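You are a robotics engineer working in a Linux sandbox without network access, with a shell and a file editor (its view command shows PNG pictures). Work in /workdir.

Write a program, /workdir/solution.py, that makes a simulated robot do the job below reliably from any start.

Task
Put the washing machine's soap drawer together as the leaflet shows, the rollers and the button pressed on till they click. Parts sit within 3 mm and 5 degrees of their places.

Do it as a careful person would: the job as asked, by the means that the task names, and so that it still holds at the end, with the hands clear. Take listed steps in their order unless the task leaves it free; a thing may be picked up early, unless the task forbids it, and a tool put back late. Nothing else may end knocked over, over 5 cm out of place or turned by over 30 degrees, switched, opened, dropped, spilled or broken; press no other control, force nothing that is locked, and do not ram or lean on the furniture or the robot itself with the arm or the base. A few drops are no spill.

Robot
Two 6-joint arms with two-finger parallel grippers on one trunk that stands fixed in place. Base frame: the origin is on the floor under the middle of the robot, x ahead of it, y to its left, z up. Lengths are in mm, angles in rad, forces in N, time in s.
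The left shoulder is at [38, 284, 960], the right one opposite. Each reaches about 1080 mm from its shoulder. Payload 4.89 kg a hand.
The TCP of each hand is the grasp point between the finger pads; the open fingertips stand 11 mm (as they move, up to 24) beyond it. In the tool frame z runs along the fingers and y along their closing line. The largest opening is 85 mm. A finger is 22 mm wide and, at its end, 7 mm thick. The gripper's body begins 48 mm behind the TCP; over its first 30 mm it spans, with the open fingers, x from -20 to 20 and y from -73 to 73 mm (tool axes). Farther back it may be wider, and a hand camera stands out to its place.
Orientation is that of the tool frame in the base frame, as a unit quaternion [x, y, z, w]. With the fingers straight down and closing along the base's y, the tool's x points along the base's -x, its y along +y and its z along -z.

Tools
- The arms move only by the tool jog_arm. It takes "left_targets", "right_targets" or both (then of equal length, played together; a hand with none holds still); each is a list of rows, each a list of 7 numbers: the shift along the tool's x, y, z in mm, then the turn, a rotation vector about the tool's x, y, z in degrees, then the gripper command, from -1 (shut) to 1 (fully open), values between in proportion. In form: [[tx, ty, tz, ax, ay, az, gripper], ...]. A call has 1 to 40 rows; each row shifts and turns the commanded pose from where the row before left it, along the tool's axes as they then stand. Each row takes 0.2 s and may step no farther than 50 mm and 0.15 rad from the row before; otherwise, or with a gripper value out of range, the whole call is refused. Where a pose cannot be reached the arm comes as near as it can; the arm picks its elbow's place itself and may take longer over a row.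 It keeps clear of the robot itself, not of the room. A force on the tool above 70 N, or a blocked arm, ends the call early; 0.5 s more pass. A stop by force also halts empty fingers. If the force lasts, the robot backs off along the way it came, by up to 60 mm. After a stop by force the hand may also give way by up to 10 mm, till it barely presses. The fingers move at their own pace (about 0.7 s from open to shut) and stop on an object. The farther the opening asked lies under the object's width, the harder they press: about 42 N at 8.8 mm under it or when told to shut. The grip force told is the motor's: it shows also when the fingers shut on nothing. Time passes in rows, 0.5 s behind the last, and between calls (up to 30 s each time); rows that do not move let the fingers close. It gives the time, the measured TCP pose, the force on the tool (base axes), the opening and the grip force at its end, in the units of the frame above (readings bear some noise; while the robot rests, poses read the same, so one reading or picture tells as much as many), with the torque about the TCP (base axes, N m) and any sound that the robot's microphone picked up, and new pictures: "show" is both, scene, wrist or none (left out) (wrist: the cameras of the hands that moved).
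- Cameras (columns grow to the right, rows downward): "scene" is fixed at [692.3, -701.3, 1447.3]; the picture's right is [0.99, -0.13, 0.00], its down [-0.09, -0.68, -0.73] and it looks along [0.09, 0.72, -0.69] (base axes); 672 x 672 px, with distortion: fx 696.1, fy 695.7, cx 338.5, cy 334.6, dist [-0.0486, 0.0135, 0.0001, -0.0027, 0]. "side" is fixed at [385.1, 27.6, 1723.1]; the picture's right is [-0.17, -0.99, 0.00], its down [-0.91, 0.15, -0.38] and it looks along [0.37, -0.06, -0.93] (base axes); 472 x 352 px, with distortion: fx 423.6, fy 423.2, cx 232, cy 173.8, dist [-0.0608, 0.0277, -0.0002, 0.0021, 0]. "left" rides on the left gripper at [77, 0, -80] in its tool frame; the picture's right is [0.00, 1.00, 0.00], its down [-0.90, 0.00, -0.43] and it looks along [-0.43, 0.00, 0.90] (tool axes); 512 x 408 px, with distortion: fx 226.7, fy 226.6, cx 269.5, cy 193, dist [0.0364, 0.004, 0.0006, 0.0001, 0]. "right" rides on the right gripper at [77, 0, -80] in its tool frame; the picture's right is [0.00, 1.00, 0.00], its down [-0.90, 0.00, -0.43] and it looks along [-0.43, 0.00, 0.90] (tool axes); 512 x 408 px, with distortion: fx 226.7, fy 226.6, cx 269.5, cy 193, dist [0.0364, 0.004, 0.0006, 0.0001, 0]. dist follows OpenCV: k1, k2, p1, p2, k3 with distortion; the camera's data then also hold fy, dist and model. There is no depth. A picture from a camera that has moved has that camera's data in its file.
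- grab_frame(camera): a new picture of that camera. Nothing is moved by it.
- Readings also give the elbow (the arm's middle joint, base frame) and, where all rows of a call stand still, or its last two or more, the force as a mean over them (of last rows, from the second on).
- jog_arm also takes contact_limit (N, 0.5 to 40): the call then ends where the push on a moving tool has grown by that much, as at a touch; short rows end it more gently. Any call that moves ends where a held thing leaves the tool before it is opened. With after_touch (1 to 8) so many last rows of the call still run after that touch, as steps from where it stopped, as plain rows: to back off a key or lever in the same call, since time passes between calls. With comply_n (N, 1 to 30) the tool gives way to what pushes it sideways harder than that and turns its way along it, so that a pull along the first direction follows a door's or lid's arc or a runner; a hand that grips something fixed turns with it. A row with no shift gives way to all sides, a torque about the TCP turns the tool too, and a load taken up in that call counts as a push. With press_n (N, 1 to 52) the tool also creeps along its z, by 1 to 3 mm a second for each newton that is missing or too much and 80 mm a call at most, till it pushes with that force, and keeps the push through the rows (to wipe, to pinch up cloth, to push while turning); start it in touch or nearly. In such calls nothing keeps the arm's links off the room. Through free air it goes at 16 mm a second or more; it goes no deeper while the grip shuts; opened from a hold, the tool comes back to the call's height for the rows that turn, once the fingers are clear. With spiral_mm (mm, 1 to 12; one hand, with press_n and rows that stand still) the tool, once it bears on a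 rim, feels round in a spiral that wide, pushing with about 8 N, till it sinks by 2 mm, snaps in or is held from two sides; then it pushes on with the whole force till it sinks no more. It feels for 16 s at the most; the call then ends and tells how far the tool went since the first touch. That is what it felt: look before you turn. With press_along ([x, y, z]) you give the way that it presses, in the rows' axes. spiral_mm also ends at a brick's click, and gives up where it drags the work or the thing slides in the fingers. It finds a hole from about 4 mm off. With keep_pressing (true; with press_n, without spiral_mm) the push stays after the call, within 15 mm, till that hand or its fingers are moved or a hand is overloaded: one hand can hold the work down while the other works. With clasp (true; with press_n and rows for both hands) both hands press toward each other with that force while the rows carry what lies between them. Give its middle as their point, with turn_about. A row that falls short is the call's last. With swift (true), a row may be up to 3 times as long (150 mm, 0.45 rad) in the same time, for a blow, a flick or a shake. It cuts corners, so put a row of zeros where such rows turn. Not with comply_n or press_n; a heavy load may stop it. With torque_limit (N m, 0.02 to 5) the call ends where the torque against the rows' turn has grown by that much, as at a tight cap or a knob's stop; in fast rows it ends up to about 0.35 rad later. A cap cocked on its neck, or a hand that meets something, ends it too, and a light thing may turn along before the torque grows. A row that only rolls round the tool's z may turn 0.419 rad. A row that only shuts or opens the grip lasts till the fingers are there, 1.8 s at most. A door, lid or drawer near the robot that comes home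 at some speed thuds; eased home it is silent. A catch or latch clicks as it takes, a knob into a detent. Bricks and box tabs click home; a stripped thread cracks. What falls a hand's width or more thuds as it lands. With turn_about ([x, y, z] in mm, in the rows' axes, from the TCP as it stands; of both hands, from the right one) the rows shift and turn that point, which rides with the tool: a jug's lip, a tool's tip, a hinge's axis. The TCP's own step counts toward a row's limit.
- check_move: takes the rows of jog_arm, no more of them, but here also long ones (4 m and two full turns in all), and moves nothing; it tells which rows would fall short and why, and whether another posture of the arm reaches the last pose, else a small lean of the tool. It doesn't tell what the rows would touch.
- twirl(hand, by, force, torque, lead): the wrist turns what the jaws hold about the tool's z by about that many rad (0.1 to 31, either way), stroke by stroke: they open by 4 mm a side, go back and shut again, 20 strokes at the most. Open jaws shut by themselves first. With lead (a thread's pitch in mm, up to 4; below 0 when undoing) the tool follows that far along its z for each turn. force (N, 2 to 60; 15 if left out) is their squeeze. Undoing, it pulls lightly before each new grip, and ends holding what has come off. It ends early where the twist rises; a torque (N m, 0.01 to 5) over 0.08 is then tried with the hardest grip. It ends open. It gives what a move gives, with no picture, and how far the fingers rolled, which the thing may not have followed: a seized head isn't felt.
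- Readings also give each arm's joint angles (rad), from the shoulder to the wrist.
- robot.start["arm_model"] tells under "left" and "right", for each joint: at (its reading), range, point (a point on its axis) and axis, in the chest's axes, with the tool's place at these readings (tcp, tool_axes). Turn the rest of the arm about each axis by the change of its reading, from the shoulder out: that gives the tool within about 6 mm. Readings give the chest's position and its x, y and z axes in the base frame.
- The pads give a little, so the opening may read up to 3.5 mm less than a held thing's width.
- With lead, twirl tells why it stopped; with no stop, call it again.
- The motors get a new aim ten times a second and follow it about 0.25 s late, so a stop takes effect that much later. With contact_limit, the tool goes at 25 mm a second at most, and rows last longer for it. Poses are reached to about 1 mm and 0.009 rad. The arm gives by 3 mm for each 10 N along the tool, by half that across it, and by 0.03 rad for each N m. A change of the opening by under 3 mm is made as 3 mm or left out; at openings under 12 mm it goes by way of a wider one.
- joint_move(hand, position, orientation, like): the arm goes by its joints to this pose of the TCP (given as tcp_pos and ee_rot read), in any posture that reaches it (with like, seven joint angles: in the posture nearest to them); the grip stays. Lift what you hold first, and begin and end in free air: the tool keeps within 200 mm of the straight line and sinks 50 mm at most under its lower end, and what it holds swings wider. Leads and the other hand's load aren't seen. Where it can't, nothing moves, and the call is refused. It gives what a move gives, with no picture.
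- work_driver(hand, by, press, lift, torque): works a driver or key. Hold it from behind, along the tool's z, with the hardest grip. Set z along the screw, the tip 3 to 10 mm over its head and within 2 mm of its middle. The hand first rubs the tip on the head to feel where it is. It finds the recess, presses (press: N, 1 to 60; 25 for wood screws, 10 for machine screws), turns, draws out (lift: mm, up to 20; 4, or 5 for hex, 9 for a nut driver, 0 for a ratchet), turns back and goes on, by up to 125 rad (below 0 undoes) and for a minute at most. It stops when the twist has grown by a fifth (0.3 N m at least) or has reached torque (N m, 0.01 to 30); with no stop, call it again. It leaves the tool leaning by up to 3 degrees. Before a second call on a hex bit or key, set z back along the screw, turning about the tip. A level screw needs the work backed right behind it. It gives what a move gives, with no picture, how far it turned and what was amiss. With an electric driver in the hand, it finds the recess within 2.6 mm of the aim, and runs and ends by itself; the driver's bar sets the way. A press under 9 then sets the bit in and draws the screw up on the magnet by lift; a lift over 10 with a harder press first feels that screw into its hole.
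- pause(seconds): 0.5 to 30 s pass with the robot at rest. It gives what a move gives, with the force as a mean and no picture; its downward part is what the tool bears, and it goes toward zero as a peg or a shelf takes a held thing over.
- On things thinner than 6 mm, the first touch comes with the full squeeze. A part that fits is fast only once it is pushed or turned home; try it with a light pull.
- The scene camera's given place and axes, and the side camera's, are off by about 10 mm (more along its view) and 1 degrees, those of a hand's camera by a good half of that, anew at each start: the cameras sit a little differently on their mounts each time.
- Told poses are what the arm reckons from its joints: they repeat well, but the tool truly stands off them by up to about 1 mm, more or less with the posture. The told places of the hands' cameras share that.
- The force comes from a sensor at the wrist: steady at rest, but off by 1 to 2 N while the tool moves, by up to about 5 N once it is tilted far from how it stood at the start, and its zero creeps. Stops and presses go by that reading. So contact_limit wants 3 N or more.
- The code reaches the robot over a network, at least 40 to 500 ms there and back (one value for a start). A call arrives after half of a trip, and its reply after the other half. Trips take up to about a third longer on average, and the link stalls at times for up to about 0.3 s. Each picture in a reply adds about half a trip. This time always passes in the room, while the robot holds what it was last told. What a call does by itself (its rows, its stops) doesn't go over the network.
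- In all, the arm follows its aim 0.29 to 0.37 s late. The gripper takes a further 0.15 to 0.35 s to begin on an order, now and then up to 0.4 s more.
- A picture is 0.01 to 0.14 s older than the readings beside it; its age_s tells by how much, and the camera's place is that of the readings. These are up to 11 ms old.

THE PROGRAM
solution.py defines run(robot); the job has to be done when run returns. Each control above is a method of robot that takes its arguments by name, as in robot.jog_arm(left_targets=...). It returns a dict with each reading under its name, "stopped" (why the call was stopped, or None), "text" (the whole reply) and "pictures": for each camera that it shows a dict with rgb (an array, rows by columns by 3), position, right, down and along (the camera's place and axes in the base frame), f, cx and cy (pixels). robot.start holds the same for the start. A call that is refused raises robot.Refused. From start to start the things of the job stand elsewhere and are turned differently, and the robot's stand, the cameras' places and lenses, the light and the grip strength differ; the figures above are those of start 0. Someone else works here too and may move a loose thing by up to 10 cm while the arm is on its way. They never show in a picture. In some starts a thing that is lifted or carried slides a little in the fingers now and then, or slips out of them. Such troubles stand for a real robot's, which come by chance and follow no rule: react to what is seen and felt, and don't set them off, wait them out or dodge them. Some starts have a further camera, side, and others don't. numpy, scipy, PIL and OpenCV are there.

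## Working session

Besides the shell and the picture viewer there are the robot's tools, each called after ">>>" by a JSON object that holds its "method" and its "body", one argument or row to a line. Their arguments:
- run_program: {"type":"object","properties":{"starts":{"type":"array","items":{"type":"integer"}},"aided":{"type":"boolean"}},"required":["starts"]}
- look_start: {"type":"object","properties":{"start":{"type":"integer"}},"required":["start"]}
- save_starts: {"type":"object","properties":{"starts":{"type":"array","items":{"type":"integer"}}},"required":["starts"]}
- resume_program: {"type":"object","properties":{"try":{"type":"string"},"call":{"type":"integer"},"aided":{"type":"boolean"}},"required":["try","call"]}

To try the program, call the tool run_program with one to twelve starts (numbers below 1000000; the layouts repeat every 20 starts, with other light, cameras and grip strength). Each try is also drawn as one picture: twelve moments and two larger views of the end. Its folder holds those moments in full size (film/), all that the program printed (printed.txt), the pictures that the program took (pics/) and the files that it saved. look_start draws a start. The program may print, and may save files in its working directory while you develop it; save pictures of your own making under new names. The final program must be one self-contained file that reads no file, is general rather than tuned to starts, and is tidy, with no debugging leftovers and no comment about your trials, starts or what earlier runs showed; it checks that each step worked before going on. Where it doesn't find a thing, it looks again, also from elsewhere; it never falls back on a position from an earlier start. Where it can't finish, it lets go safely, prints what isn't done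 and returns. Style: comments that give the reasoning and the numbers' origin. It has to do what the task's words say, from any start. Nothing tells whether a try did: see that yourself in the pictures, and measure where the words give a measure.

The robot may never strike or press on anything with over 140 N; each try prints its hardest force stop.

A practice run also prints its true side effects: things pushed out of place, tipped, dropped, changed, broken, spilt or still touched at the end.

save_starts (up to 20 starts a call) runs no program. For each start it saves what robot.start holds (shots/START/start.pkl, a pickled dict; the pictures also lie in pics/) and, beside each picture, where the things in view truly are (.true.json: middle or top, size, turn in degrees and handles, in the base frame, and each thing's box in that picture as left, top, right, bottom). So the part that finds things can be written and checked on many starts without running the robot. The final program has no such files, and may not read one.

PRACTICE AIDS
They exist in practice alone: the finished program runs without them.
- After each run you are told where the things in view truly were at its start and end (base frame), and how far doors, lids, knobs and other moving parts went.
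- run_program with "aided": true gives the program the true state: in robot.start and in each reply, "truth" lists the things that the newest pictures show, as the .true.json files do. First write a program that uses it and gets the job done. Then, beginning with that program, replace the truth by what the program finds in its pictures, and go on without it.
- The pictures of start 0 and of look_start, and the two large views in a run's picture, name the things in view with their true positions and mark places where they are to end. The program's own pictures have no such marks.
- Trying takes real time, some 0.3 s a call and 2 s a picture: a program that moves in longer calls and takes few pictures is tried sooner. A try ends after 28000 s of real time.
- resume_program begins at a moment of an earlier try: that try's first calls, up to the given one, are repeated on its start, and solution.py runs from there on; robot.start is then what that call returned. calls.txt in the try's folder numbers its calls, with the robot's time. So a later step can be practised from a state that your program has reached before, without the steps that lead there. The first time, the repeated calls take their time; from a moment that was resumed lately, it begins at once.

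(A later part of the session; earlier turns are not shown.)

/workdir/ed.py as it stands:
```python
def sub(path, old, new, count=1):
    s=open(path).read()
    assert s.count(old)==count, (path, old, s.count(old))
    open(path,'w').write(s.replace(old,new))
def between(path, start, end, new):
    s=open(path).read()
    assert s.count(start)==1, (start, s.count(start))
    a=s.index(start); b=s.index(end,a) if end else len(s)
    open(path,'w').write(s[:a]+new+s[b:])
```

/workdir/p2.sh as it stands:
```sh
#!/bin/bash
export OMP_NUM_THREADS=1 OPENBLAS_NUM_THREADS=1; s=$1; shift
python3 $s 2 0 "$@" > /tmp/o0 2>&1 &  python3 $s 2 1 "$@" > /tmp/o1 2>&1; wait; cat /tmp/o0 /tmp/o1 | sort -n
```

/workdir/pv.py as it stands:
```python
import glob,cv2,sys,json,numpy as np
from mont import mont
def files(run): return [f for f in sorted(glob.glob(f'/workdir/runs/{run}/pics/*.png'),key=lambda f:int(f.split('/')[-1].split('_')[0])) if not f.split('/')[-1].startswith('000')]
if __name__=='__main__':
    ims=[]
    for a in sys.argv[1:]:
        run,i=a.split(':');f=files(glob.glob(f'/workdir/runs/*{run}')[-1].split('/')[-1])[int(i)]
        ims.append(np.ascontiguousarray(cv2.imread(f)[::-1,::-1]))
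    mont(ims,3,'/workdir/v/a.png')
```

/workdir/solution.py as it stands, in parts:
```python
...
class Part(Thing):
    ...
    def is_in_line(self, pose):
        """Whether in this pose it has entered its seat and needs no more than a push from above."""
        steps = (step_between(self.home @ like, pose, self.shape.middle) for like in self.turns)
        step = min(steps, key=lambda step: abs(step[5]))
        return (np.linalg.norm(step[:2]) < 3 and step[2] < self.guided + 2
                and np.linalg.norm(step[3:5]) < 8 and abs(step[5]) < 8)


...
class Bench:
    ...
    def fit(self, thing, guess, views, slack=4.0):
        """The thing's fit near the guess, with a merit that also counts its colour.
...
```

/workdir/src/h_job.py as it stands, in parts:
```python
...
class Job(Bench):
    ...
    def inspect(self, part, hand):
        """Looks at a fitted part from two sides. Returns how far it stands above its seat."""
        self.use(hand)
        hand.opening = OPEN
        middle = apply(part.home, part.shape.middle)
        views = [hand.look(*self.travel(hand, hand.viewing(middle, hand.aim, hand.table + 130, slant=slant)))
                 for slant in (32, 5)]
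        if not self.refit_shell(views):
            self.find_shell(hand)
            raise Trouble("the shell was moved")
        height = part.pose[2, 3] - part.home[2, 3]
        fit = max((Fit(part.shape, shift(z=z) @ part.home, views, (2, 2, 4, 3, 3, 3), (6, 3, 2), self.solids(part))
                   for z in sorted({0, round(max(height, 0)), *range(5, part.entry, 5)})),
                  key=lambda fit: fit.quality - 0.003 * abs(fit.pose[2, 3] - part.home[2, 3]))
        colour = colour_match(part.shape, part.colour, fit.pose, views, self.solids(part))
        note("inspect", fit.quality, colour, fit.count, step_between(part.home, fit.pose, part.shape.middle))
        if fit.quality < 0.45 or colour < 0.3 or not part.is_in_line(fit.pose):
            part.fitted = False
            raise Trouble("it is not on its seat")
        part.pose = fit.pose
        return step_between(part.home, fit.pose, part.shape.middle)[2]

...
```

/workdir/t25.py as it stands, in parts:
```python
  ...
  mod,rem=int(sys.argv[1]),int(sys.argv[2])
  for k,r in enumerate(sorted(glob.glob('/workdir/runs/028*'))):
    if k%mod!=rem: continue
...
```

```bash
cd /workdir && python3 mg.py 028 020 023; cat src/e_hand.py
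```

```text
calib 7th            n   52 med 0.28  worst 0.51(2808) 0.47(4102) 0.47(4708) 0.41(2505)
calib max            n   52 med 0.43  worst 1.04(2808) 0.82(2505) 0.79(3216) 0.78(4708)
confirm button       n   50 med 0.86  worst 0.45(2707) 0.51(4910) 0.57(3014) 0.59(5112)
confirm comb         n   50 med 0.74  worst 0.56(5011) 0.57(2707) 0.58(4405) 0.63(2808)
confirm cover        n   50 med 0.99  worst 0.88(4001) 0.89(2303) 0.90(3115) 0.97(2606)
confirm cover p      n   60 med 0.99  worst 0.23(4405) 0.85(2707) 0.86(2000) 0.87(2505)
confirm flap         n   50 med 0.82  worst 0.69(4910) 0.71(2202) 0.71(5112) 0.72(2505)
confirm insert       n   51 med 0.97  worst 0.85(4203) 0.92(4506) 0.93(2404) 0.93(2505)
confirm insert p     n   56 med 0.97  worst 0.28(3115) 0.90(2707) 0.92(4001) 0.92(4304)
confirm panel        n   50 med 0.67  worst 0.56(4405) 0.58(3014) 0.59(2808) 0.60(2101)
confirm roller       n  102 med 0.90  worst 0.70(2606) 0.70(3014) 0.76(4809) 0.77(4203)
confirm shell        n   10 med 0.81  worst 0.63(3216) 0.75(3115) 0.81(4809) 0.84(3014)
confirm tube         n  111 med 0.64  worst 0.35(4910) 0.44(3014) 0.45(2910) 0.49(5011)
false button         n   36 med 0.15  worst 0.75(3115) 0.75(3216) 0.73(2303) 0.73(3014)
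false comb           n   36 med 0.40  worst 0.71(3216) 0.67(4001) 0.57(4304) 0.54(3014)
false cover          n   70 med 0.39  worst 0.82(4304) 0.57(3115) 0.54(4405) 0.46(2505)
false flap           n   36 med 0.00  worst 0.77(4809) 0.49(2606) 0.45(4506) 0.44(4910)
false insert         n   62 med 0.46  worst 0.92(2404) 0.91(4304) 0.88(2606) 0.70(3115)
false panel          n   36 med 0.52  worst 0.82(2707) 0.78(2910) 0.59(4809) 0.58(3014)
false roller         n   36 med 0.33  worst 0.48(2101) 0.47(4405) 0.46(4001) 0.45(3216)
false tube           n   33 med 0.32  worst 0.39(3115) 0.37(2505) 0.37(4607) 0.36(3216)
find button          n   36 med 0.74  worst 0.45(2707) 0.68(4405) 0.68(5011) 0.69(2808)
find comb            n   36 med 0.70  worst 0.56(2707) 0.63(3014) 0.66(3115) 0.66(4910)
find cover           n   70 med 0.85  worst 0.00(3115) 0.41(4405) 0.77(4203) 0.78(3014)
find flap            n   36 med 0.81  worst 0.73(4708) 0.74(2808) 0.74(3115) 0.74(4910)
find insert          n   62 med 0.89  worst 0.30(3115) 0.81(2505) 0.86(2202) 0.86(3014)
find panel           n   36 med 0.73  worst 0.64(3115) 0.66(4405) 0.68(2606) 0.68(2808)
find roller          n   72 med 0.78  worst 0.71(4809) 0.71(5112) 0.73(4910) 0.74(2404)
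find tube            n   65 med 0.63  worst 0.47(3115) 0.55(4708) 0.56(5011) 0.58(2808)
inspect c button     n   38 med 0.88  worst 0.37(2707) 0.65(2202) 0.68(2505) 0.68(2606)
inspect c comb       n   25 med 1.00  worst 0.93(2707) 0.95(2505) 0.96(2202) 0.97(2606)
inspect c cover      n   25 med 0.97  worst 0.72(4102) 0.83(2505) 0.84(4607) 0.87(3115)
inspect c cover p    n   25 med 0.99  worst 0.91(2707) 0.95(2505) 0.96(2000) 0.96(2303)
inspect c flap       n   25 med 0.91  worst 0.80(3115) 0.82(2707) 0.84(4203) 0.85(4607)
inspect c insert     n   32 med 0.98  worst 0.92(4102) 0.95(2202) 0.95(2808) 0.95(3115)
inspect c insert p   n   30 med 1.00  worst 0.87(2707) 0.96(2202) 0.98(2808) 0.98(4203)
inspect c panel      n   25 med 1.00  worst 0.87(4607) 0.94(2910) 0.95(5011) 0.96(4203)
inspect c roller     n   85 med 0.96  worst 0.77(4405) 0.78(4001) 0.79(2707) 0.80(4102)
inspect c tube       n   52 med 0.89  worst 0.82(2505) 0.82(4102) 0.82(4203) 0.82(4405)
inspect q button     n   38 med 0.84  worst 0.72(2606) 0.73(3014) 0.77(2910) 0.77(5011)
inspect q comb       n   25 med 0.75  worst 0.68(2505) 0.69(4910) 0.70(2808) 0.70(4203)
inspect q cover      n   25 med 0.91  worst 0.79(4910) 0.85(2505) 0.87(2101) 0.88(2404)
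inspect q cover p    n   25 med 0.87  worst 0.72(2910) 0.76(2606) 0.82(2000) 0.83(4304)
inspect q flap       n   25 med 0.85  worst 0.76(4708) 0.78(4809) 0.79(2808) 0.81(2404)
inspect q insert     n   32 med 0.90  worst 0.85(2910) 0.85(4910) 0.87(2000) 0.87(2202)
inspect q insert p   n   30 med 0.90  worst 0.84(2404) 0.85(3216) 0.86(2000) 0.86(2202)
inspect q panel      n   25 med 0.96  worst 0.83(2707) 0.88(4304) 0.88(5112) 0.91(2606)
inspect q roller     n   85 med 0.89  worst 0.65(2606) 0.69(4809) 0.74(2303) 0.74(5112)
inspect q tube       n   52 med 0.83  worst 0.61(2910) 0.65(3014) 0.71(4910) 0.74(2606)
over button          n   25 med 0.82  worst 0.73(2910) 0.75(2404) 0.75(2606) 0.76(3014)
over comb            n   25 med 0.76  worst 0.67(4102) 0.68(2101) 0.70(4910) 0.74(3014)
over cover           n   50 med 0.83  worst 0.73(4405) 0.76(2707) 0.76(4102) 0.76(5112)
over flap            n   25 med 0.83  worst 0.76(3014) 0.79(2606) 0.81(4203) 0.81(4607)
over panel           n   25 med 0.74  worst 0.50(3014) 0.63(2606) 0.64(5112) 0.66(2202)
over roller          n   50 med 0.82  worst 0.66(2606) 0.69(4203) 0.70(4001) 0.70(4102)
shell                n 1097 med 0.92  worst 0.73(2707) 0.73(2910) 0.74(2606) 0.78(3216)

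# ---------------------------------------------------------------------------
# Moving
# ---------------------------------------------------------------------------

DOWN = turn(y=180)      # fingers straight down, closing along y, the camera on the robot's side
OPEN = 85.0
SPEED = 220.0           # mm/s through free air; a row allows 250
CAMERA = np.array([77.0, 0.0, -80.0])  # in the tool frame
LONGEST_STRETCH = 0.98  # share of the straight arm's length; it leaves the elbow bent by 0.4 rad
WIDEST_ROLL = 165.0     # the last joint's range is 175 degrees either way


class Trouble(Exception):
    """A step did not work out."""


def lean_of(tool):
    """The rotation vector that leans fingers from straight down to where they point."""
    axis = np.cross(-UP, tool[:3, 2])
    return unit(axis) * math.degrees(math.atan2(np.linalg.norm(axis), -tool[2, 2]))


def heading_of(tool):
    return yaw_of(turn(*-lean_of(tool)) @ tool @ DOWN)


def posed(position, yaw=0.0, lean=(0.0, 0.0, 0.0)):
    return shift(*position) @ turn(*lean) @ turn(z=yaw) @ DOWN


class Hand:
    """One arm with its gripper and camera."""

    def __init__(self, robot, name):
        self.robot, self.name = robot, name
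        self.side = 1 if name == "left" else -1
        model = robot.start["arm_model"][name]
        points, level_axis = np.array(model["point"]), np.array(model["axis"][1])
        self.base = points[0] + robot.start["chest position"]
        self.offset = abs((points[5] - points[0]) @ level_axis)
        self.upper, self.fore = (np.linalg.norm(np.cross(points[b] - points[a], level_axis)) for a, b in ((1, 3), (3, 4)))
        self.wrist_link = np.linalg.norm(np.cross(points[6] - points[5], model["axis"][6]))
        self.length = abs((model["tcp"] - points[5]) @ model["axis"][6])
        self.mount = np.eye(4)
        self.table = TABLE
        self.clicks = 0         # how many were heard while this hand moved
        self.read(robot.start)
        self.aim = self.tool  # the commanded pose, from which each call's rows count
        self.opening = min(self.width, OPEN)

    def read(self, reply):
        self.tool = shift(*reply[self.name + "_tcp_pos"])
        self.tool[:3, :3] = Rotation.from_quat(reply[self.name + "_ee_rot"]).as_matrix()
        self.width = reply[self.name + "_grip_width"]
        self.force = np.array(reply.get(self.name + "_mean force", reply[self.name + "_force"]))
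        self.reply = reply
        return reply

    def posture(self, tool):
        """For this tool pose: how stretched the arm is, the last joint's roll, and the arm's joints."""
        wrist = apply(tool, [0, 0, -self.length])
        x, y = (wrist - self.base)[:2]
        heading = math.atan2(y, x) + self.side * math.asin(min(1.0, self.offset / math.hypot(x, y)))
        ahead = np.array([math.cos(heading), math.sin(heading), 0.0])
        sideways = np.cross(UP, ahead)
        link = unit(np.cross(tool[:3, 2], sideways))
        inner_wrist = wrist - self.wrist_link * link
        forearm_end = inner_wrist + self.side * self.offset * sideways
        span = np.linalg.norm(forearm_end - self.base)
        line = (forearm_end - self.base) / span
        part = (span ** 2 + self.upper ** 2 - self.fore ** 2) / (2 * span)
        elbow = self.base + part * line + math.sqrt(max(self.upper ** 2 - part ** 2, 0)) * np.cross(line, sideways)
        roll = math.degrees(math.atan2(-tool[:3, 1] @ link, -tool[:3, 0] @ link))
        return span / (self.upper + self.fore), roll, [elbow, forearm_end, inner_wrist, wrist, apply(tool, [0, 0, -70])]

    def reaches(self, tool):
        stretch, roll, _ = self.posture(tool)
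        return stretch <= LONGEST_STRETCH and abs(roll) <= WIDEST_ROLL

    def within_reach(self, tool):
        """The pose, drawn level toward the shoulder as far as need be."""
        inward = unit((self.base - tool[:3, 3]) * [1, 1, 0])
        while self.posture(tool)[0] > LONGEST_STRETCH and np.linalg.norm((tool[:3, 3] - self.base)[:2]) > 400:
            tool = shift(*4 * inward) @ tool
        return tool

    def coordinates(self, tool):
        """Position, yaw (counted the way that the last joint has to turn) and the lean in the yawed axes.

        Between two poses with the same lean in these terms, what the hand holds stays upright.
        """
        yaw = heading_of(tool)
        yaw += 360 * round((self.posture(tool)[1] - 20 * self.side - yaw) / 360)
        return np.r_[tool[:3, 3], yaw, lean_of(turn(z=-yaw) @ tool)]

    def steps(self, start, goal, speed=SPEED):
        """The way from start to goal as one pose for each row. A row lasts 0.2 s and turns 8.6 degrees at most."""
        start = self.coordinates(start)
        way = self.coordinates(goal) - start
        count = math.ceil(max(np.linalg.norm(way[:3]) / (0.2 * speed), (abs(way[3]) + np.linalg.norm(way[4:])) / 8.0, 1))
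        return [shift(*at[:3]) @ turn(z=at[3]) @ turn(*at[4:]) @ DOWN
                for at in (start + way * k / count for k in range(1, count + 1))]

    def rows(self, poses, speed):
        way = [self.aim]
        for goal in poses:
            way += self.steps(way[-1], goal, speed)
        return [self.row(inv(last) @ pose) for last, pose in zip(way, way[1:])]

    def row(self, step=np.eye(4)):
        return [*step[:3, 3].tolist(), *rotvec(step).tolist(), 2 * self.opening / OPEN - 1]

    def jog(self, rows, **options):
        """Plays the rows, 40 to a call. Returns whether a touch that was felt for ended them."""
        for first in range(0, len(rows), 40):
            batch, last_call = rows[first:first + 40], first + 40 >= len(rows)
            settings = {key: value for key, value in options.items() if last_call or key != "show"}
            try:
                reply = self.read(self.robot.jog_arm(**{self.name + "_targets": batch}, **settings))
            except self.robot.Refused as refusal:
                raise Trouble("the %s hand's move was refused: %s" % (self.name, refusal)) from None
            note(*(["stopped", reply["stopped"], self.tool, self.width, [l for l in reply["text"].split("\n") if "heard" in l]] if reply["stopped"] and "contact_limit" not in options else []))
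            self.clicks += "snap" in reply["text"] or "click" in reply["text"]
            for row in batch:
                self.aim = self.aim @ shift(*row[:3]) @ turn(*row[3:6])
            # Under load the arm gives by about half a millimetre for each newton.
            missed = np.linalg.norm(self.tool[:3, 3] - self.aim[:3, 3]) > 8 + np.linalg.norm(self.force)
            if reply["stopped"] or missed:
                self.aim = self.tool
                if not (reply["stopped"] and "contact_limit" in options):
                    raise Trouble("the %s hand did not get there: %s" % (self.name, reply["stopped"] or "it fell short"))
                return True
        return False

    def move(self, *poses, speed=SPEED, rest=0, **options):
        return self.jog(self.rows(poses, speed) + [self.row()] * rest, **options)

    def grip(self, opening):
        self.opening = float(np.clip(opening, 0, OPEN))
        self.jog([self.row()] * 2)

    def rise(self, height, speed=80.0):
        self.move(self.within_reach(shift(z=height) @ self.aim), speed=speed)

    def push(self, idle, limit, done):
        """Pushes straight down, about 5 N more at each step, till done() or till the force passes the limit.

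        idle is the force reading in free air. The hand gives way to what pushes it sideways, except
        for a small share of the push, which keeps a tall part from leaning over.
        """
        for _ in range(60):
            force = self.force - idle
            note("   push", self.tool, force, self.clicks, self.width)
            if done() or force[2] > limit:
                return
            aside = unit(force[:2]) * max(np.linalg.norm(force[:2]) - 0.12 * force[2], 0)
            self.move(shift(*0.1 * aside, -2.5) @ self.aim, speed=15, rest=1)

    def relax(self):
        """Takes the load off the arm without moving the tool."""
        self.move(self.tool, speed=30)

    def look(self, *poses, **options):
        """Goes through the poses, comes to rest and takes a picture."""
        self.move(*poses, rest=1, show="wrist", **options)
        pictures = self.reply.get("pictures") or {}
        if self.name not in pictures:
            pictures = self.robot.grab_frame(camera=self.name)["pictures"]
        # The joints' play scatters the tool round the commanded pose, so a running mean tells where that is.
        self.aim = nudged(self.aim, 0.35 * step_between(self.aim, self.tool, np.zeros(3)), self.aim[:3, 3])
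        return View(pictures[self.name], self, self.tool, self.width)

    def viewing(self, point, tool, height, slant=10.0):
        """A pose turned like tool, with the TCP at that height, whose camera sees the point.

        slant is the line of sight's angle from the fingers; from about 28 degrees on they hide things.
        """
        sight = tool[:3, :3] @ [-math.sin(math.radians(slant)), 0, math.cos(math.radians(slant))]
        offset = tool[:3, :3] @ CAMERA
        pose = tool.copy()
        pose[:3, 3] = point + sight * (height + offset[2] - point[2]) / sight[2] - offset
        return self.within_reach(pose)

    def route(self, goal, height):
        """The way to the goal: straight up to the height, across within reach, and straight down."""
        up, over = (self.within_reach(shift(z=max(height - pose[2, 3], 0)) @ pose) for pose in (self.aim, goal))
        across = [self.within_reach(pose) for pose in self.steps(up, over, 0.95 * SPEED)]
        way_up = [up] if up[2, 3] > self.aim[2, 3] + 3 else []
        way_down = [over, goal] if over[2, 3] > goal[2, 3] + 3 else [goal]
        return way_up + across[:-1] + way_down
```

```bash
cd /workdir && sed -e "s#runs/028\*#runs/020_start2[57]0*#" t25.py > t26.py && timeout 500 ./p2.sh t26.py; grep -h "inspect" runs/02[16]*/log.txt runs/022*/log.txt | awk '$3<0.6 || $4<0.4' | cut -c1-150
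```

```text
                                ~~~~~~^^^^^
                                ~~~~~~^^^^^
                  ~~~~^^^^^^^^^^^^^^^^^^^^^^^^^^^^^^^^^^^
                  ~~~~^^^^^^^^^^^^^^^^^^^^^^^^^^^^^^^^^^^
    D=pickle.load(open(f'/workdir/runs/{run}/D.pkl','rb'));fr=FakeRobot();fr.start=pickle.load(open('/workdir/shots/0/start.pkl','rb'))
    D=pickle.load(open(f'/workdir/runs/{run}/D.pkl','rb'));fr=FakeRobot();fr.start=pickle.load(open('/workdir/shots/0/start.pkl','rb'))
    run=r.split('/')[-1];b,view=replay(run);N=[]
    run=r.split('/')[-1];b,view=replay(run);N=[]
  File "/workdir/t26.py", line 18, in <module>
  File "/workdir/t26.py", line 18, in <module>
  File "/workdir/t26.py", line 5, in replay
  File "/workdir/t26.py", line 5, in replay
FileNotFoundError: [Errno 2] No such file or directory: '/workdir/runs/020_start2505/D.pkl'
FileNotFoundError: [Errno 2] No such file or directory: '/workdir/runs/020_start2707/D.pkl'
Traceback (most recent call last):
Traceback (most recent call last):
```

```bash
cd /workdir && grep -n "===== button" -A45 runs/020_start2707/log.txt | grep "confirm\|inspect" | cut -c1-140; ls runs/020_start2707 runs/020_start2707/pics | head -20
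```

```text
323-[121] confirm 0.45 0.78 76 <679.14 -232.12 746.44 yaw 2.32 rv [-0.  0.]>
324-[122] confirm 0.71 0.85 92 <679.12 -232.13 745.23 yaw 3.74 rv [-0. -0.]>
runs/020_start2707:
S.pkl
calls.txt
film.png
log.txt
printed.txt
solution.pyls: cannot access 'runs/020_start2707/pics': No such file or directory
```

```bash
cd /workdir && PYTHONPATH=. python3 - <<'E'
from ed import *
sub('src/h_job.py','''        if fit.quality < 0.45 or colour < 0.3 or not part.is_in_line(fit.pose):
''','''        # Glare can wash out the colour, so the colour only settles what the edges leave in doubt.
        if fit.quality < (0.45 if colour > 0.3 else 0.7) or not part.is_in_line(fit.pose):
''')
E
cat final.py; python3 final.py; sed -n 1,60p solution.py
```

```text
import ast,glob,collections,re
s=''.join(open(f).read() for f in sorted(glob.glob('/workdir/src/*.py')))
drop=set()
for n in ast.walk(ast.parse(s)):
    if isinstance(n,ast.Expr) and isinstance(n.value,ast.Call) and getattr(n.value.func,'id','')=='note': drop|=set(range(n.lineno,n.end_lineno+1))
s=''.join(l for i,l in enumerate(s.splitlines(True),1) if i not in drop)
t=ast.parse(s);open('/workdir/solution.py','w').write(s)
print(len(s.splitlines()),'lines; longest',max(map(len,s.splitlines())),'note' in re.findall(r'\b\w+(?=\()',s))
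for f in ast.walk(t):
    if isinstance(f,ast.FunctionDef):
        st={n.id for n in ast.walk(f) if isinstance(n,ast.Name) and isinstance(n.ctx,ast.Store)}|{a.arg for a in f.args.args}
        ld={n.id for n in ast.walk(f) if isinstance(n,ast.Name) and isinstance(n.ctx,ast.Load)}
        if st-ld-{'_','self'}: print('unused in',f.name,st-ld-{'_','self'})
loads={n.id for n in ast.walk(t) if isinstance(n,ast.Name) and isinstance(n.ctx,ast.Load)}|{n.attr for n in ast.walk(t) if isinstance(n,ast.Attribute) and isinstance(n.ctx,ast.Load)}
defs={n.name for n in ast.walk(t) if isinstance(n,(ast.FunctionDef,ast.ClassDef))}|{n.attr for n in ast.walk(t) if isinstance(n,ast.Attribute) and isinstance(n.ctx,ast.Store)}|{n.id for n in ast.walk(t) if isinstance(n,ast.Name) and isinstance(n.ctx,ast.Store)}
print('never read',defs-loads)
print([i for i,l in enumerate(s.splitlines(),1) if len(l)>125])
1905 lines; longest 122 False
never read {'run', '_'}
[]
"""Puts the washing machine's soap drawer together in the order of its leaflet.

The hand cameras sweep the bench and are calibrated on the drawer's shell; every thing is located
by fitting the edges of its model to the pictures. For each part the program chooses a hand and a
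grasp that are in reach and clear of everything, looks again before it grips, sees how the part
sits in the fingers, and lowers it into its seat by feel. It then checks the part by camera and
presses it home with the fingertips where need be; the rollers and the button have to click.
A part that was moved or has fallen is looked for, set upright and taken again.
"""

import collections
import itertools
import math

import cv2
import numpy as np
from scipy.optimize import least_squares
from scipy.spatial import ConvexHull
from scipy.spatial.transform import Rotation

# ---------------------------------------------------------------------------
# Poses are 4 x 4 matrices; lengths are in mm and angles in degrees.
# ---------------------------------------------------------------------------

UP = np.array([0.0, 0.0, 1.0])


def shift(x=0.0, y=0.0, z=0.0):
    pose = np.eye(4)
    pose[:3, 3] = x, y, z
    return pose


def turn(x=0.0, y=0.0, z=0.0):
    """A turn by the rotation vector (x, y, z)."""
    pose = np.eye(4)
    pose[:3, :3] = Rotation.from_rotvec([x, y, z], degrees=True).as_matrix()
    return pose


def inv(pose):
    return np.linalg.inv(pose)


def apply(pose, points):
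    return np.asarray(points, float) @ pose[:3, :3].T + pose[:3, 3]


def rotvec(matrix):
    return Rotation.from_matrix(matrix[:3, :3]).as_rotvec(degrees=True)


def yaw_of(pose):
    return math.degrees(math.atan2(pose[1, 0] - pose[0, 1], pose[0, 0] + pose[1, 1]))


def tilt_of(pose):
    return math.degrees(math.acos(np.clip(pose[2, 2], -1, 1)))
```

```bash
cd /workdir && cat src/g_plan.py
```

```text
# ---------------------------------------------------------------------------
# Choosing how to hold and how to press
# ---------------------------------------------------------------------------

GAP = 6.0      # room on either side of a part while the fingers come down or leave
AWKWARD = 5.0  # a plan costs about 1 with upright fingers, and this much with them pitched by 25 degrees
STEEPEST_LEAN = 62.0  # beyond it the wrist comes down on the bench
LEAFLET = 900.0       # its foot is no nearer than this


def clearance(tool, width, solids, table):
    """The least room (mm) between the gripper with its camera, and the bench with the solids on it."""
    shape = hand_shape(width)
    points = apply(tool, np.vstack([shape.points, shape.skin, ARM.points, ARM.skin]))
    room = points[:, 2].min() - table
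    for shape, pose in solids:
        corners = apply(pose, shape.corners)
        near = points[((points > corners.min(0) - 8) & (points < corners.max(0) + 8)).all(1)]
        if len(near):
            room = min(room, -shape.depth(apply(inv(pose), near)).max())
    return room


def facings(thing, point, closing):
    """Poses at a point of the thing with the fingers down, for each way round that makes a difference."""
    return [posed(point, math.degrees(math.atan2(-sign * closing[0], sign * closing[1])))
            for sign in ((1,) if thing.fold > 1 else (1, -1))]


def grasps(thing):
    """(cost, tool pose in the thing's frame, width): deep and upright ones cost least.

    The fingers may pitch about their closing line, which takes the wrist nearer to the shoulder.
    """
    for point, closing, width in thing.pinches:
        for facing, pitch in itertools.product(facings(thing, point, closing), range(-40, 41, 8)):
            for depth in (13, 10, 7.5, 5.5, 4):
                # The lower corner of a pitched fingertip goes that deep below the pinch point.
                beyond = (depth - 11 * abs(math.sin(math.radians(pitch)))) / math.cos(math.radians(pitch))
                if beyond > -1:
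                    yield (abs(pitch) / 12 + 10 / (beyond + 4),
                           facing @ turn(y=pitch) @ shift(z=beyond - tip_of(width)), width)


def all_round_grasps(part):
    """Grasps like those above, but from every side and across any two opposite faces."""
    shape, axes = part.shape, np.eye(3)
    spans = {(int(closing[1]), width, closing @ point) for point, closing, width in part.pinches}
    spans |= {(k, round(np.ptp(shape.corners[:, k])), shape.middle[k]) for k in range(part.fold == ROUND, 3)}
    for (k, width, middle), pitch in itertools.product(sorted(spans), range(0, 360, 15)):
        faces = [shape.points[np.abs(shape.points[:, k] - middle - side * width / 2) < 0.4] for side in (-1, 1)]
        if width + 2 * GAP > OPEN or not all(map(len, faces)):
            continue
        # Turning the part by a half changes the fingers' places too, except across its top and foot.
        for sign in (1,) if k < 2 and part.fold > 1 else (1, -1):
            tool = shift(*middle * axes[k])
            tool[:3, :3] = np.c_[axes[k - 1], sign * axes[k], sign * np.cross(axes[k - 1], axes[k])]
            tool = tool @ turn(y=pitch)
            local = [apply(inv(tool), face) for face in faces]
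            asides = np.linspace(local[0][:, 0].min() - 6, local[0][:, 0].max() + 6, 5)
            for aside, depth in itertools.product(asides, (12, 7, 3, 1.5)):
                # The pads reach that deep over both faces; it counts how far in from their own edges they bear.
                first = max(face[np.abs(face[:, 0] - aside) < 8, 2].min(initial=1000) for face in local)
                inset = min(np.minimum(11 - np.abs(face[:, 0] - aside), first + depth - face[:, 2]).max()
                            for face in local)
                grasp = tool @ shift(aside, 0, first + depth - tip_of(width))
                if first < 1000 and clearance(grasp, width + 2 * GAP, [(shape, np.eye(4))], -1000) > 2:
                    yield 20 / inset + 2 * abs(aside - asides[2]) / np.ptp(asides), grasp, width


def touches(thing, spots):
    """(cost, tool pose in the thing's frame) with the shut fingertips, or their lower edge, on a spot."""
    for point, closing in spots:
        for facing, pitch in itertools.product(facings(thing, point, closing), range(-32, 33, 8)):
            yield abs(pitch) / 8, facing @ turn(y=pitch) @ shift(x=11 * np.sign(pitch), z=-tip_of(0))


def pose_cost(hand, tool, margin):
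    """Infinite out of reach, and high with a stretched arm, a wound-up or low wrist, or the camera far ahead."""
    lean = 180 - tilt_of(tool)
    if lean > STEEPEST_LEAN:
        return math.inf
    stretch, roll, joints = hand.posture(shift(z=30) @ tool)
    if stretch > LONGEST_STRETCH - 0.006 * margin or abs(roll) > WIDEST_ROLL - 5 * margin:
        return math.inf

    def ahead(point, radius):
        # The leaflet stands close behind the things and slopes away by over 0.6 mm for each mm of height.
        return point[0] + radius - 0.6 * (point[2] - radius - hand.table)

    for joint in np.array(joints[1:4]) - 30 * UP:
        if joint[2] < hand.table + 130 or ahead(joint, 60) > max(tool[0, 3] + 25, LEAFLET):
            return math.inf
    return (25 * max(stretch - 0.93, 0) + (roll / 120) ** 2 + max(lean - 41, 0) / 8
            + max(ahead(apply(tool, CAMERA), 25) - tool[0, 3] - 25, 0) / 12)


def best_turn(hand, thing, pose, grasp, openings, solids, spare=0, margin=1):
    """The cheapest of the thing's like poses for this grasp: (cost, turn, how far above it to let go).

    With margin 1 there is a millimetre to spare all round, with 0 the hand may just brush past.
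    """
    options = sorted((pose_cost(hand, pose @ like @ grasp, margin) + short / 4, k, short)
                     for k, like in enumerate(thing.turns) for short in {0, min(2.5, spare), spare / 2, spare})
    best = (math.inf, None, 0)
    for cost, k, short in options:
        if cost >= best[0]:
            break
        tool = shift(z=short) @ pose @ thing.turns[k] @ grasp
        room = math.inf
        for opening in openings:
            if room > 1.5 * margin - 0.5:
                room = min(room, clearance(tool, opening, solids, hand.table))
        cost += max(4 / max(room, 0.1) - 1, 0)
        if room > 1.5 * margin - 0.5 and cost < best[0]:
            best = (cost, thing.turns[k], short)
    return best


Plan = collections.namedtuple("Plan", "cost hand turn grasp width", defaults=(math.inf, None, None, None, 0))


def plan_move(bench, thing, start, goal, spare=0, margin=1):
    """The cheapest way to take the thing that is in reach and clear of everything at both ends."""
    solids = bench.obstacles(thing)
    best = Plan()
    for cost, grasp, width in sorted(grasps(thing), key=lambda option: option[0]):
        for hand in bench.hands:
            if cost < best.cost:
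                openings = (width + 2 * GAP, width)
                pick_cost, like, _ = best_turn(hand, thing, start, grasp, openings, solids, 0, margin)
                if cost + pick_cost < best.cost:
                    total = cost + pick_cost + best_turn(hand, thing, goal, grasp, openings, solids, spare, margin)[0]
                    if total < best.cost:
                        best = Plan(total, hand, like, grasp, width)
    return best


def free_spots(bench, part, tilt=0):
    """Poses with that tilt on a tray or beside it, 2 cm clear of other things, the easiest to reach first.

    A tilted part points to the left or right, which is where the hands can lean farthest.
    """
    spots = []
    yaws, spins = ((90, 270), (0, 90)) if tilt % 180 else (range(0, 360 // part.fold, 90), (0,))
    for (shape, pose), yaw, spin in itertools.product(bench.trays, yaws, spins[:1 + (part.fold < ROUND)]):
        rest = turn(z=yaw) @ turn(y=tilt) @ turn(z=spin) @ shift(*-part.shape.middle)
        size, half = shape.corners.max(0), np.abs(apply(rest, part.shape.corners)).max(0)
        xs, ys = (np.unique(np.linspace(-1, 1, 4) * max(room - 25, 0)) for room in (size - half)[:2])
        places = [(x, y, FLOOR) for x in xs for y in ys if min((size - half)[:2]) > 9]
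        places += [(x, side * (size[1] + half[1] + 45), 0) for x in xs for side in (-1, 1) if part.astray]
        others = bench.solids() + bench.holders + [other for other in bench.trays if other[0] is not shape]
        for x, y, z in places if half[2] < 40 else ():  # the panel would topple off its end
            spot = pose @ shift(x, y, z - lowest(part.shape, rest)) @ rest
            if all(other.depth(apply(inv(place) @ spot, part.shape.points)).max() < -20 for other, place in others):
                spots.append(spot)
    return sorted(spots, key=lambda spot: max(np.linalg.norm(spot[:3, 3] - hand.base) for hand in bench.hands))


def plan_stopover(bench, part, margin):
    """The best way to the seat by way of a free spot: (cost of the harder leg, first leg, spot)."""
    best = (math.inf, Plan(), None)
    for spot in free_spots(bench, part)[:8]:
        plan = plan_move(bench, part, part.pose, spot, 0, margin)
        if plan.cost < best[0] - 0.5:
            cost = max(plan.cost, plan_move(bench, part, spot, part.home, part.spare, margin).cost)
            best = min(best, (cost, plan, spot), key=lambda option: option[0])
    return best


def plan_rescue(bench, part, margin):
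    """For a part that lies over or in a tight place: the move that brings it to a free spot, as upright as can be.

    Leaning first one way and then the other, a hand turns it by about 100 degrees in one move.
    """
    solids, picks = bench.obstacles(part), []
    slack = shift(z=1.5)  # the fingertips may come down on what the part lies on
    for (cost, grasp, width), hand in itertools.product(all_round_grasps(part), bench.hands):
        more, like, _ = best_turn(hand, part, slack @ part.pose, grasp, (width + 2 * GAP, width), solids, 0, margin)
        if like is not None:
            picks.append(Plan(cost + more, hand, like, grasp, width))
    picks.sort(key=lambda plan: plan.cost)
    note("picks", len(picks))
    for tilt in [*range(0, part.rocks + 1, 15), 90, 180] if picks else ():
        best, spots = (Plan(), None), free_spots(bench, part, tilt)
        for plan, spot in itertools.product(picks, spots[::len(spots) // 16 + 1]):
            if plan.cost < best[0].cost - 0.5:
                openings = (plan.width + 2 * GAP, plan.width)
                cost = plan.cost + best_turn(plan.hand, part, slack @ spot, plan.grasp, openings, solids, 0, margin)[0]
                if cost < best[0].cost:
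                    best = plan._replace(cost=cost), spot
        if best[0].hand:
            return best
    return Plan(), None


def plan_way(bench, part):
    """The plan for the part's next move, and the spot where that ends if it is not yet the seat.

    A part that one hand can hardly both take and put in is passed on by way of a tray.
    """
    for margin in (1, 0):
        if tilt_of(part.pose) < 15:
            direct = plan_move(bench, part, part.pose, part.home, part.spare, margin)
            if direct.cost > AWKWARD:
                cost, plan, spot = plan_stopover(bench, part, margin)
                if cost + 1.5 < direct.cost:
                    return plan, spot
            if direct.hand:
                return direct, None
        if part.astray or not margin:
            plan, spot = plan_rescue(bench, part, margin)
            if plan.hand:
                return plan, spot
    raise Trouble("it can't be reached")


def plan_touch(bench, thing, pose, spots, hands):
    """The cheapest way to set fingertips on one of the spots of the thing in this pose."""
    solids = bench.obstacles(thing)
    best = Plan()
    for cost, touch in sorted(touches(thing, spots), key=lambda option: option[0]):
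        for hand in hands:
            if cost < best.cost:
                more, like, _ = best_turn(hand, thing, pose, touch, [0], solids)
                if cost + more < best.cost:
                    best = Plan(cost + more, hand, like, touch)
    return best


def arms_apart(*hands_and_tools):
    """The least distance between the two arms' middle lines and cameras at these tool poses."""
    lines = []
    for hand, tool in hands_and_tools:
        joints = hand.posture(tool)[2] + [apply(tool, CAMERA)]
        lines.append(np.vstack([along(start, end, 20) for start, end in zip(joints, joints[1:])]))
    return np.linalg.norm(lines[0][:, None] - lines[1], axis=2).min()


def plan_press(bench, part):
    """Plans for the hand that presses on the part and, if need be, for one that holds the shell down.

    The rollers' pins stand outside the shell's foot, so a push of over 25 N on them would tip it.
    The other hand then rests on the opposite wall.
    """
    side = part.seat[1, 3] if part.host is bench.shell else 0
    if abs(side) < 78:
        return plan_touch(bench, part, part.home, part.presses, bench.hands), None
    best, least = (Plan(), None), math.inf
    for presser, holder in itertools.permutations(bench.hands):
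        press = plan_touch(bench, part, part.home, part.presses, [presser])
        for x, closing in itertools.product((-70, 0, 70), (X, Y)) if press.hand else ():
            hold = plan_touch(bench, bench.shell, bench.shell.pose, [((x, -np.sign(side) * 76.5, 40), closing)], [holder])
            if hold.hand:
                # The arms' links are up to 120 mm thick.
                apart = arms_apart((presser, part.home @ press.turn @ press.grasp),
                                   (holder, bench.shell.pose @ hold.grasp))
                cost = press.cost + hold.cost + max(220 - apart, 0) / 20
                if apart > 140 and cost < least:
                    best, least = (press, hold), cost
    return best
```

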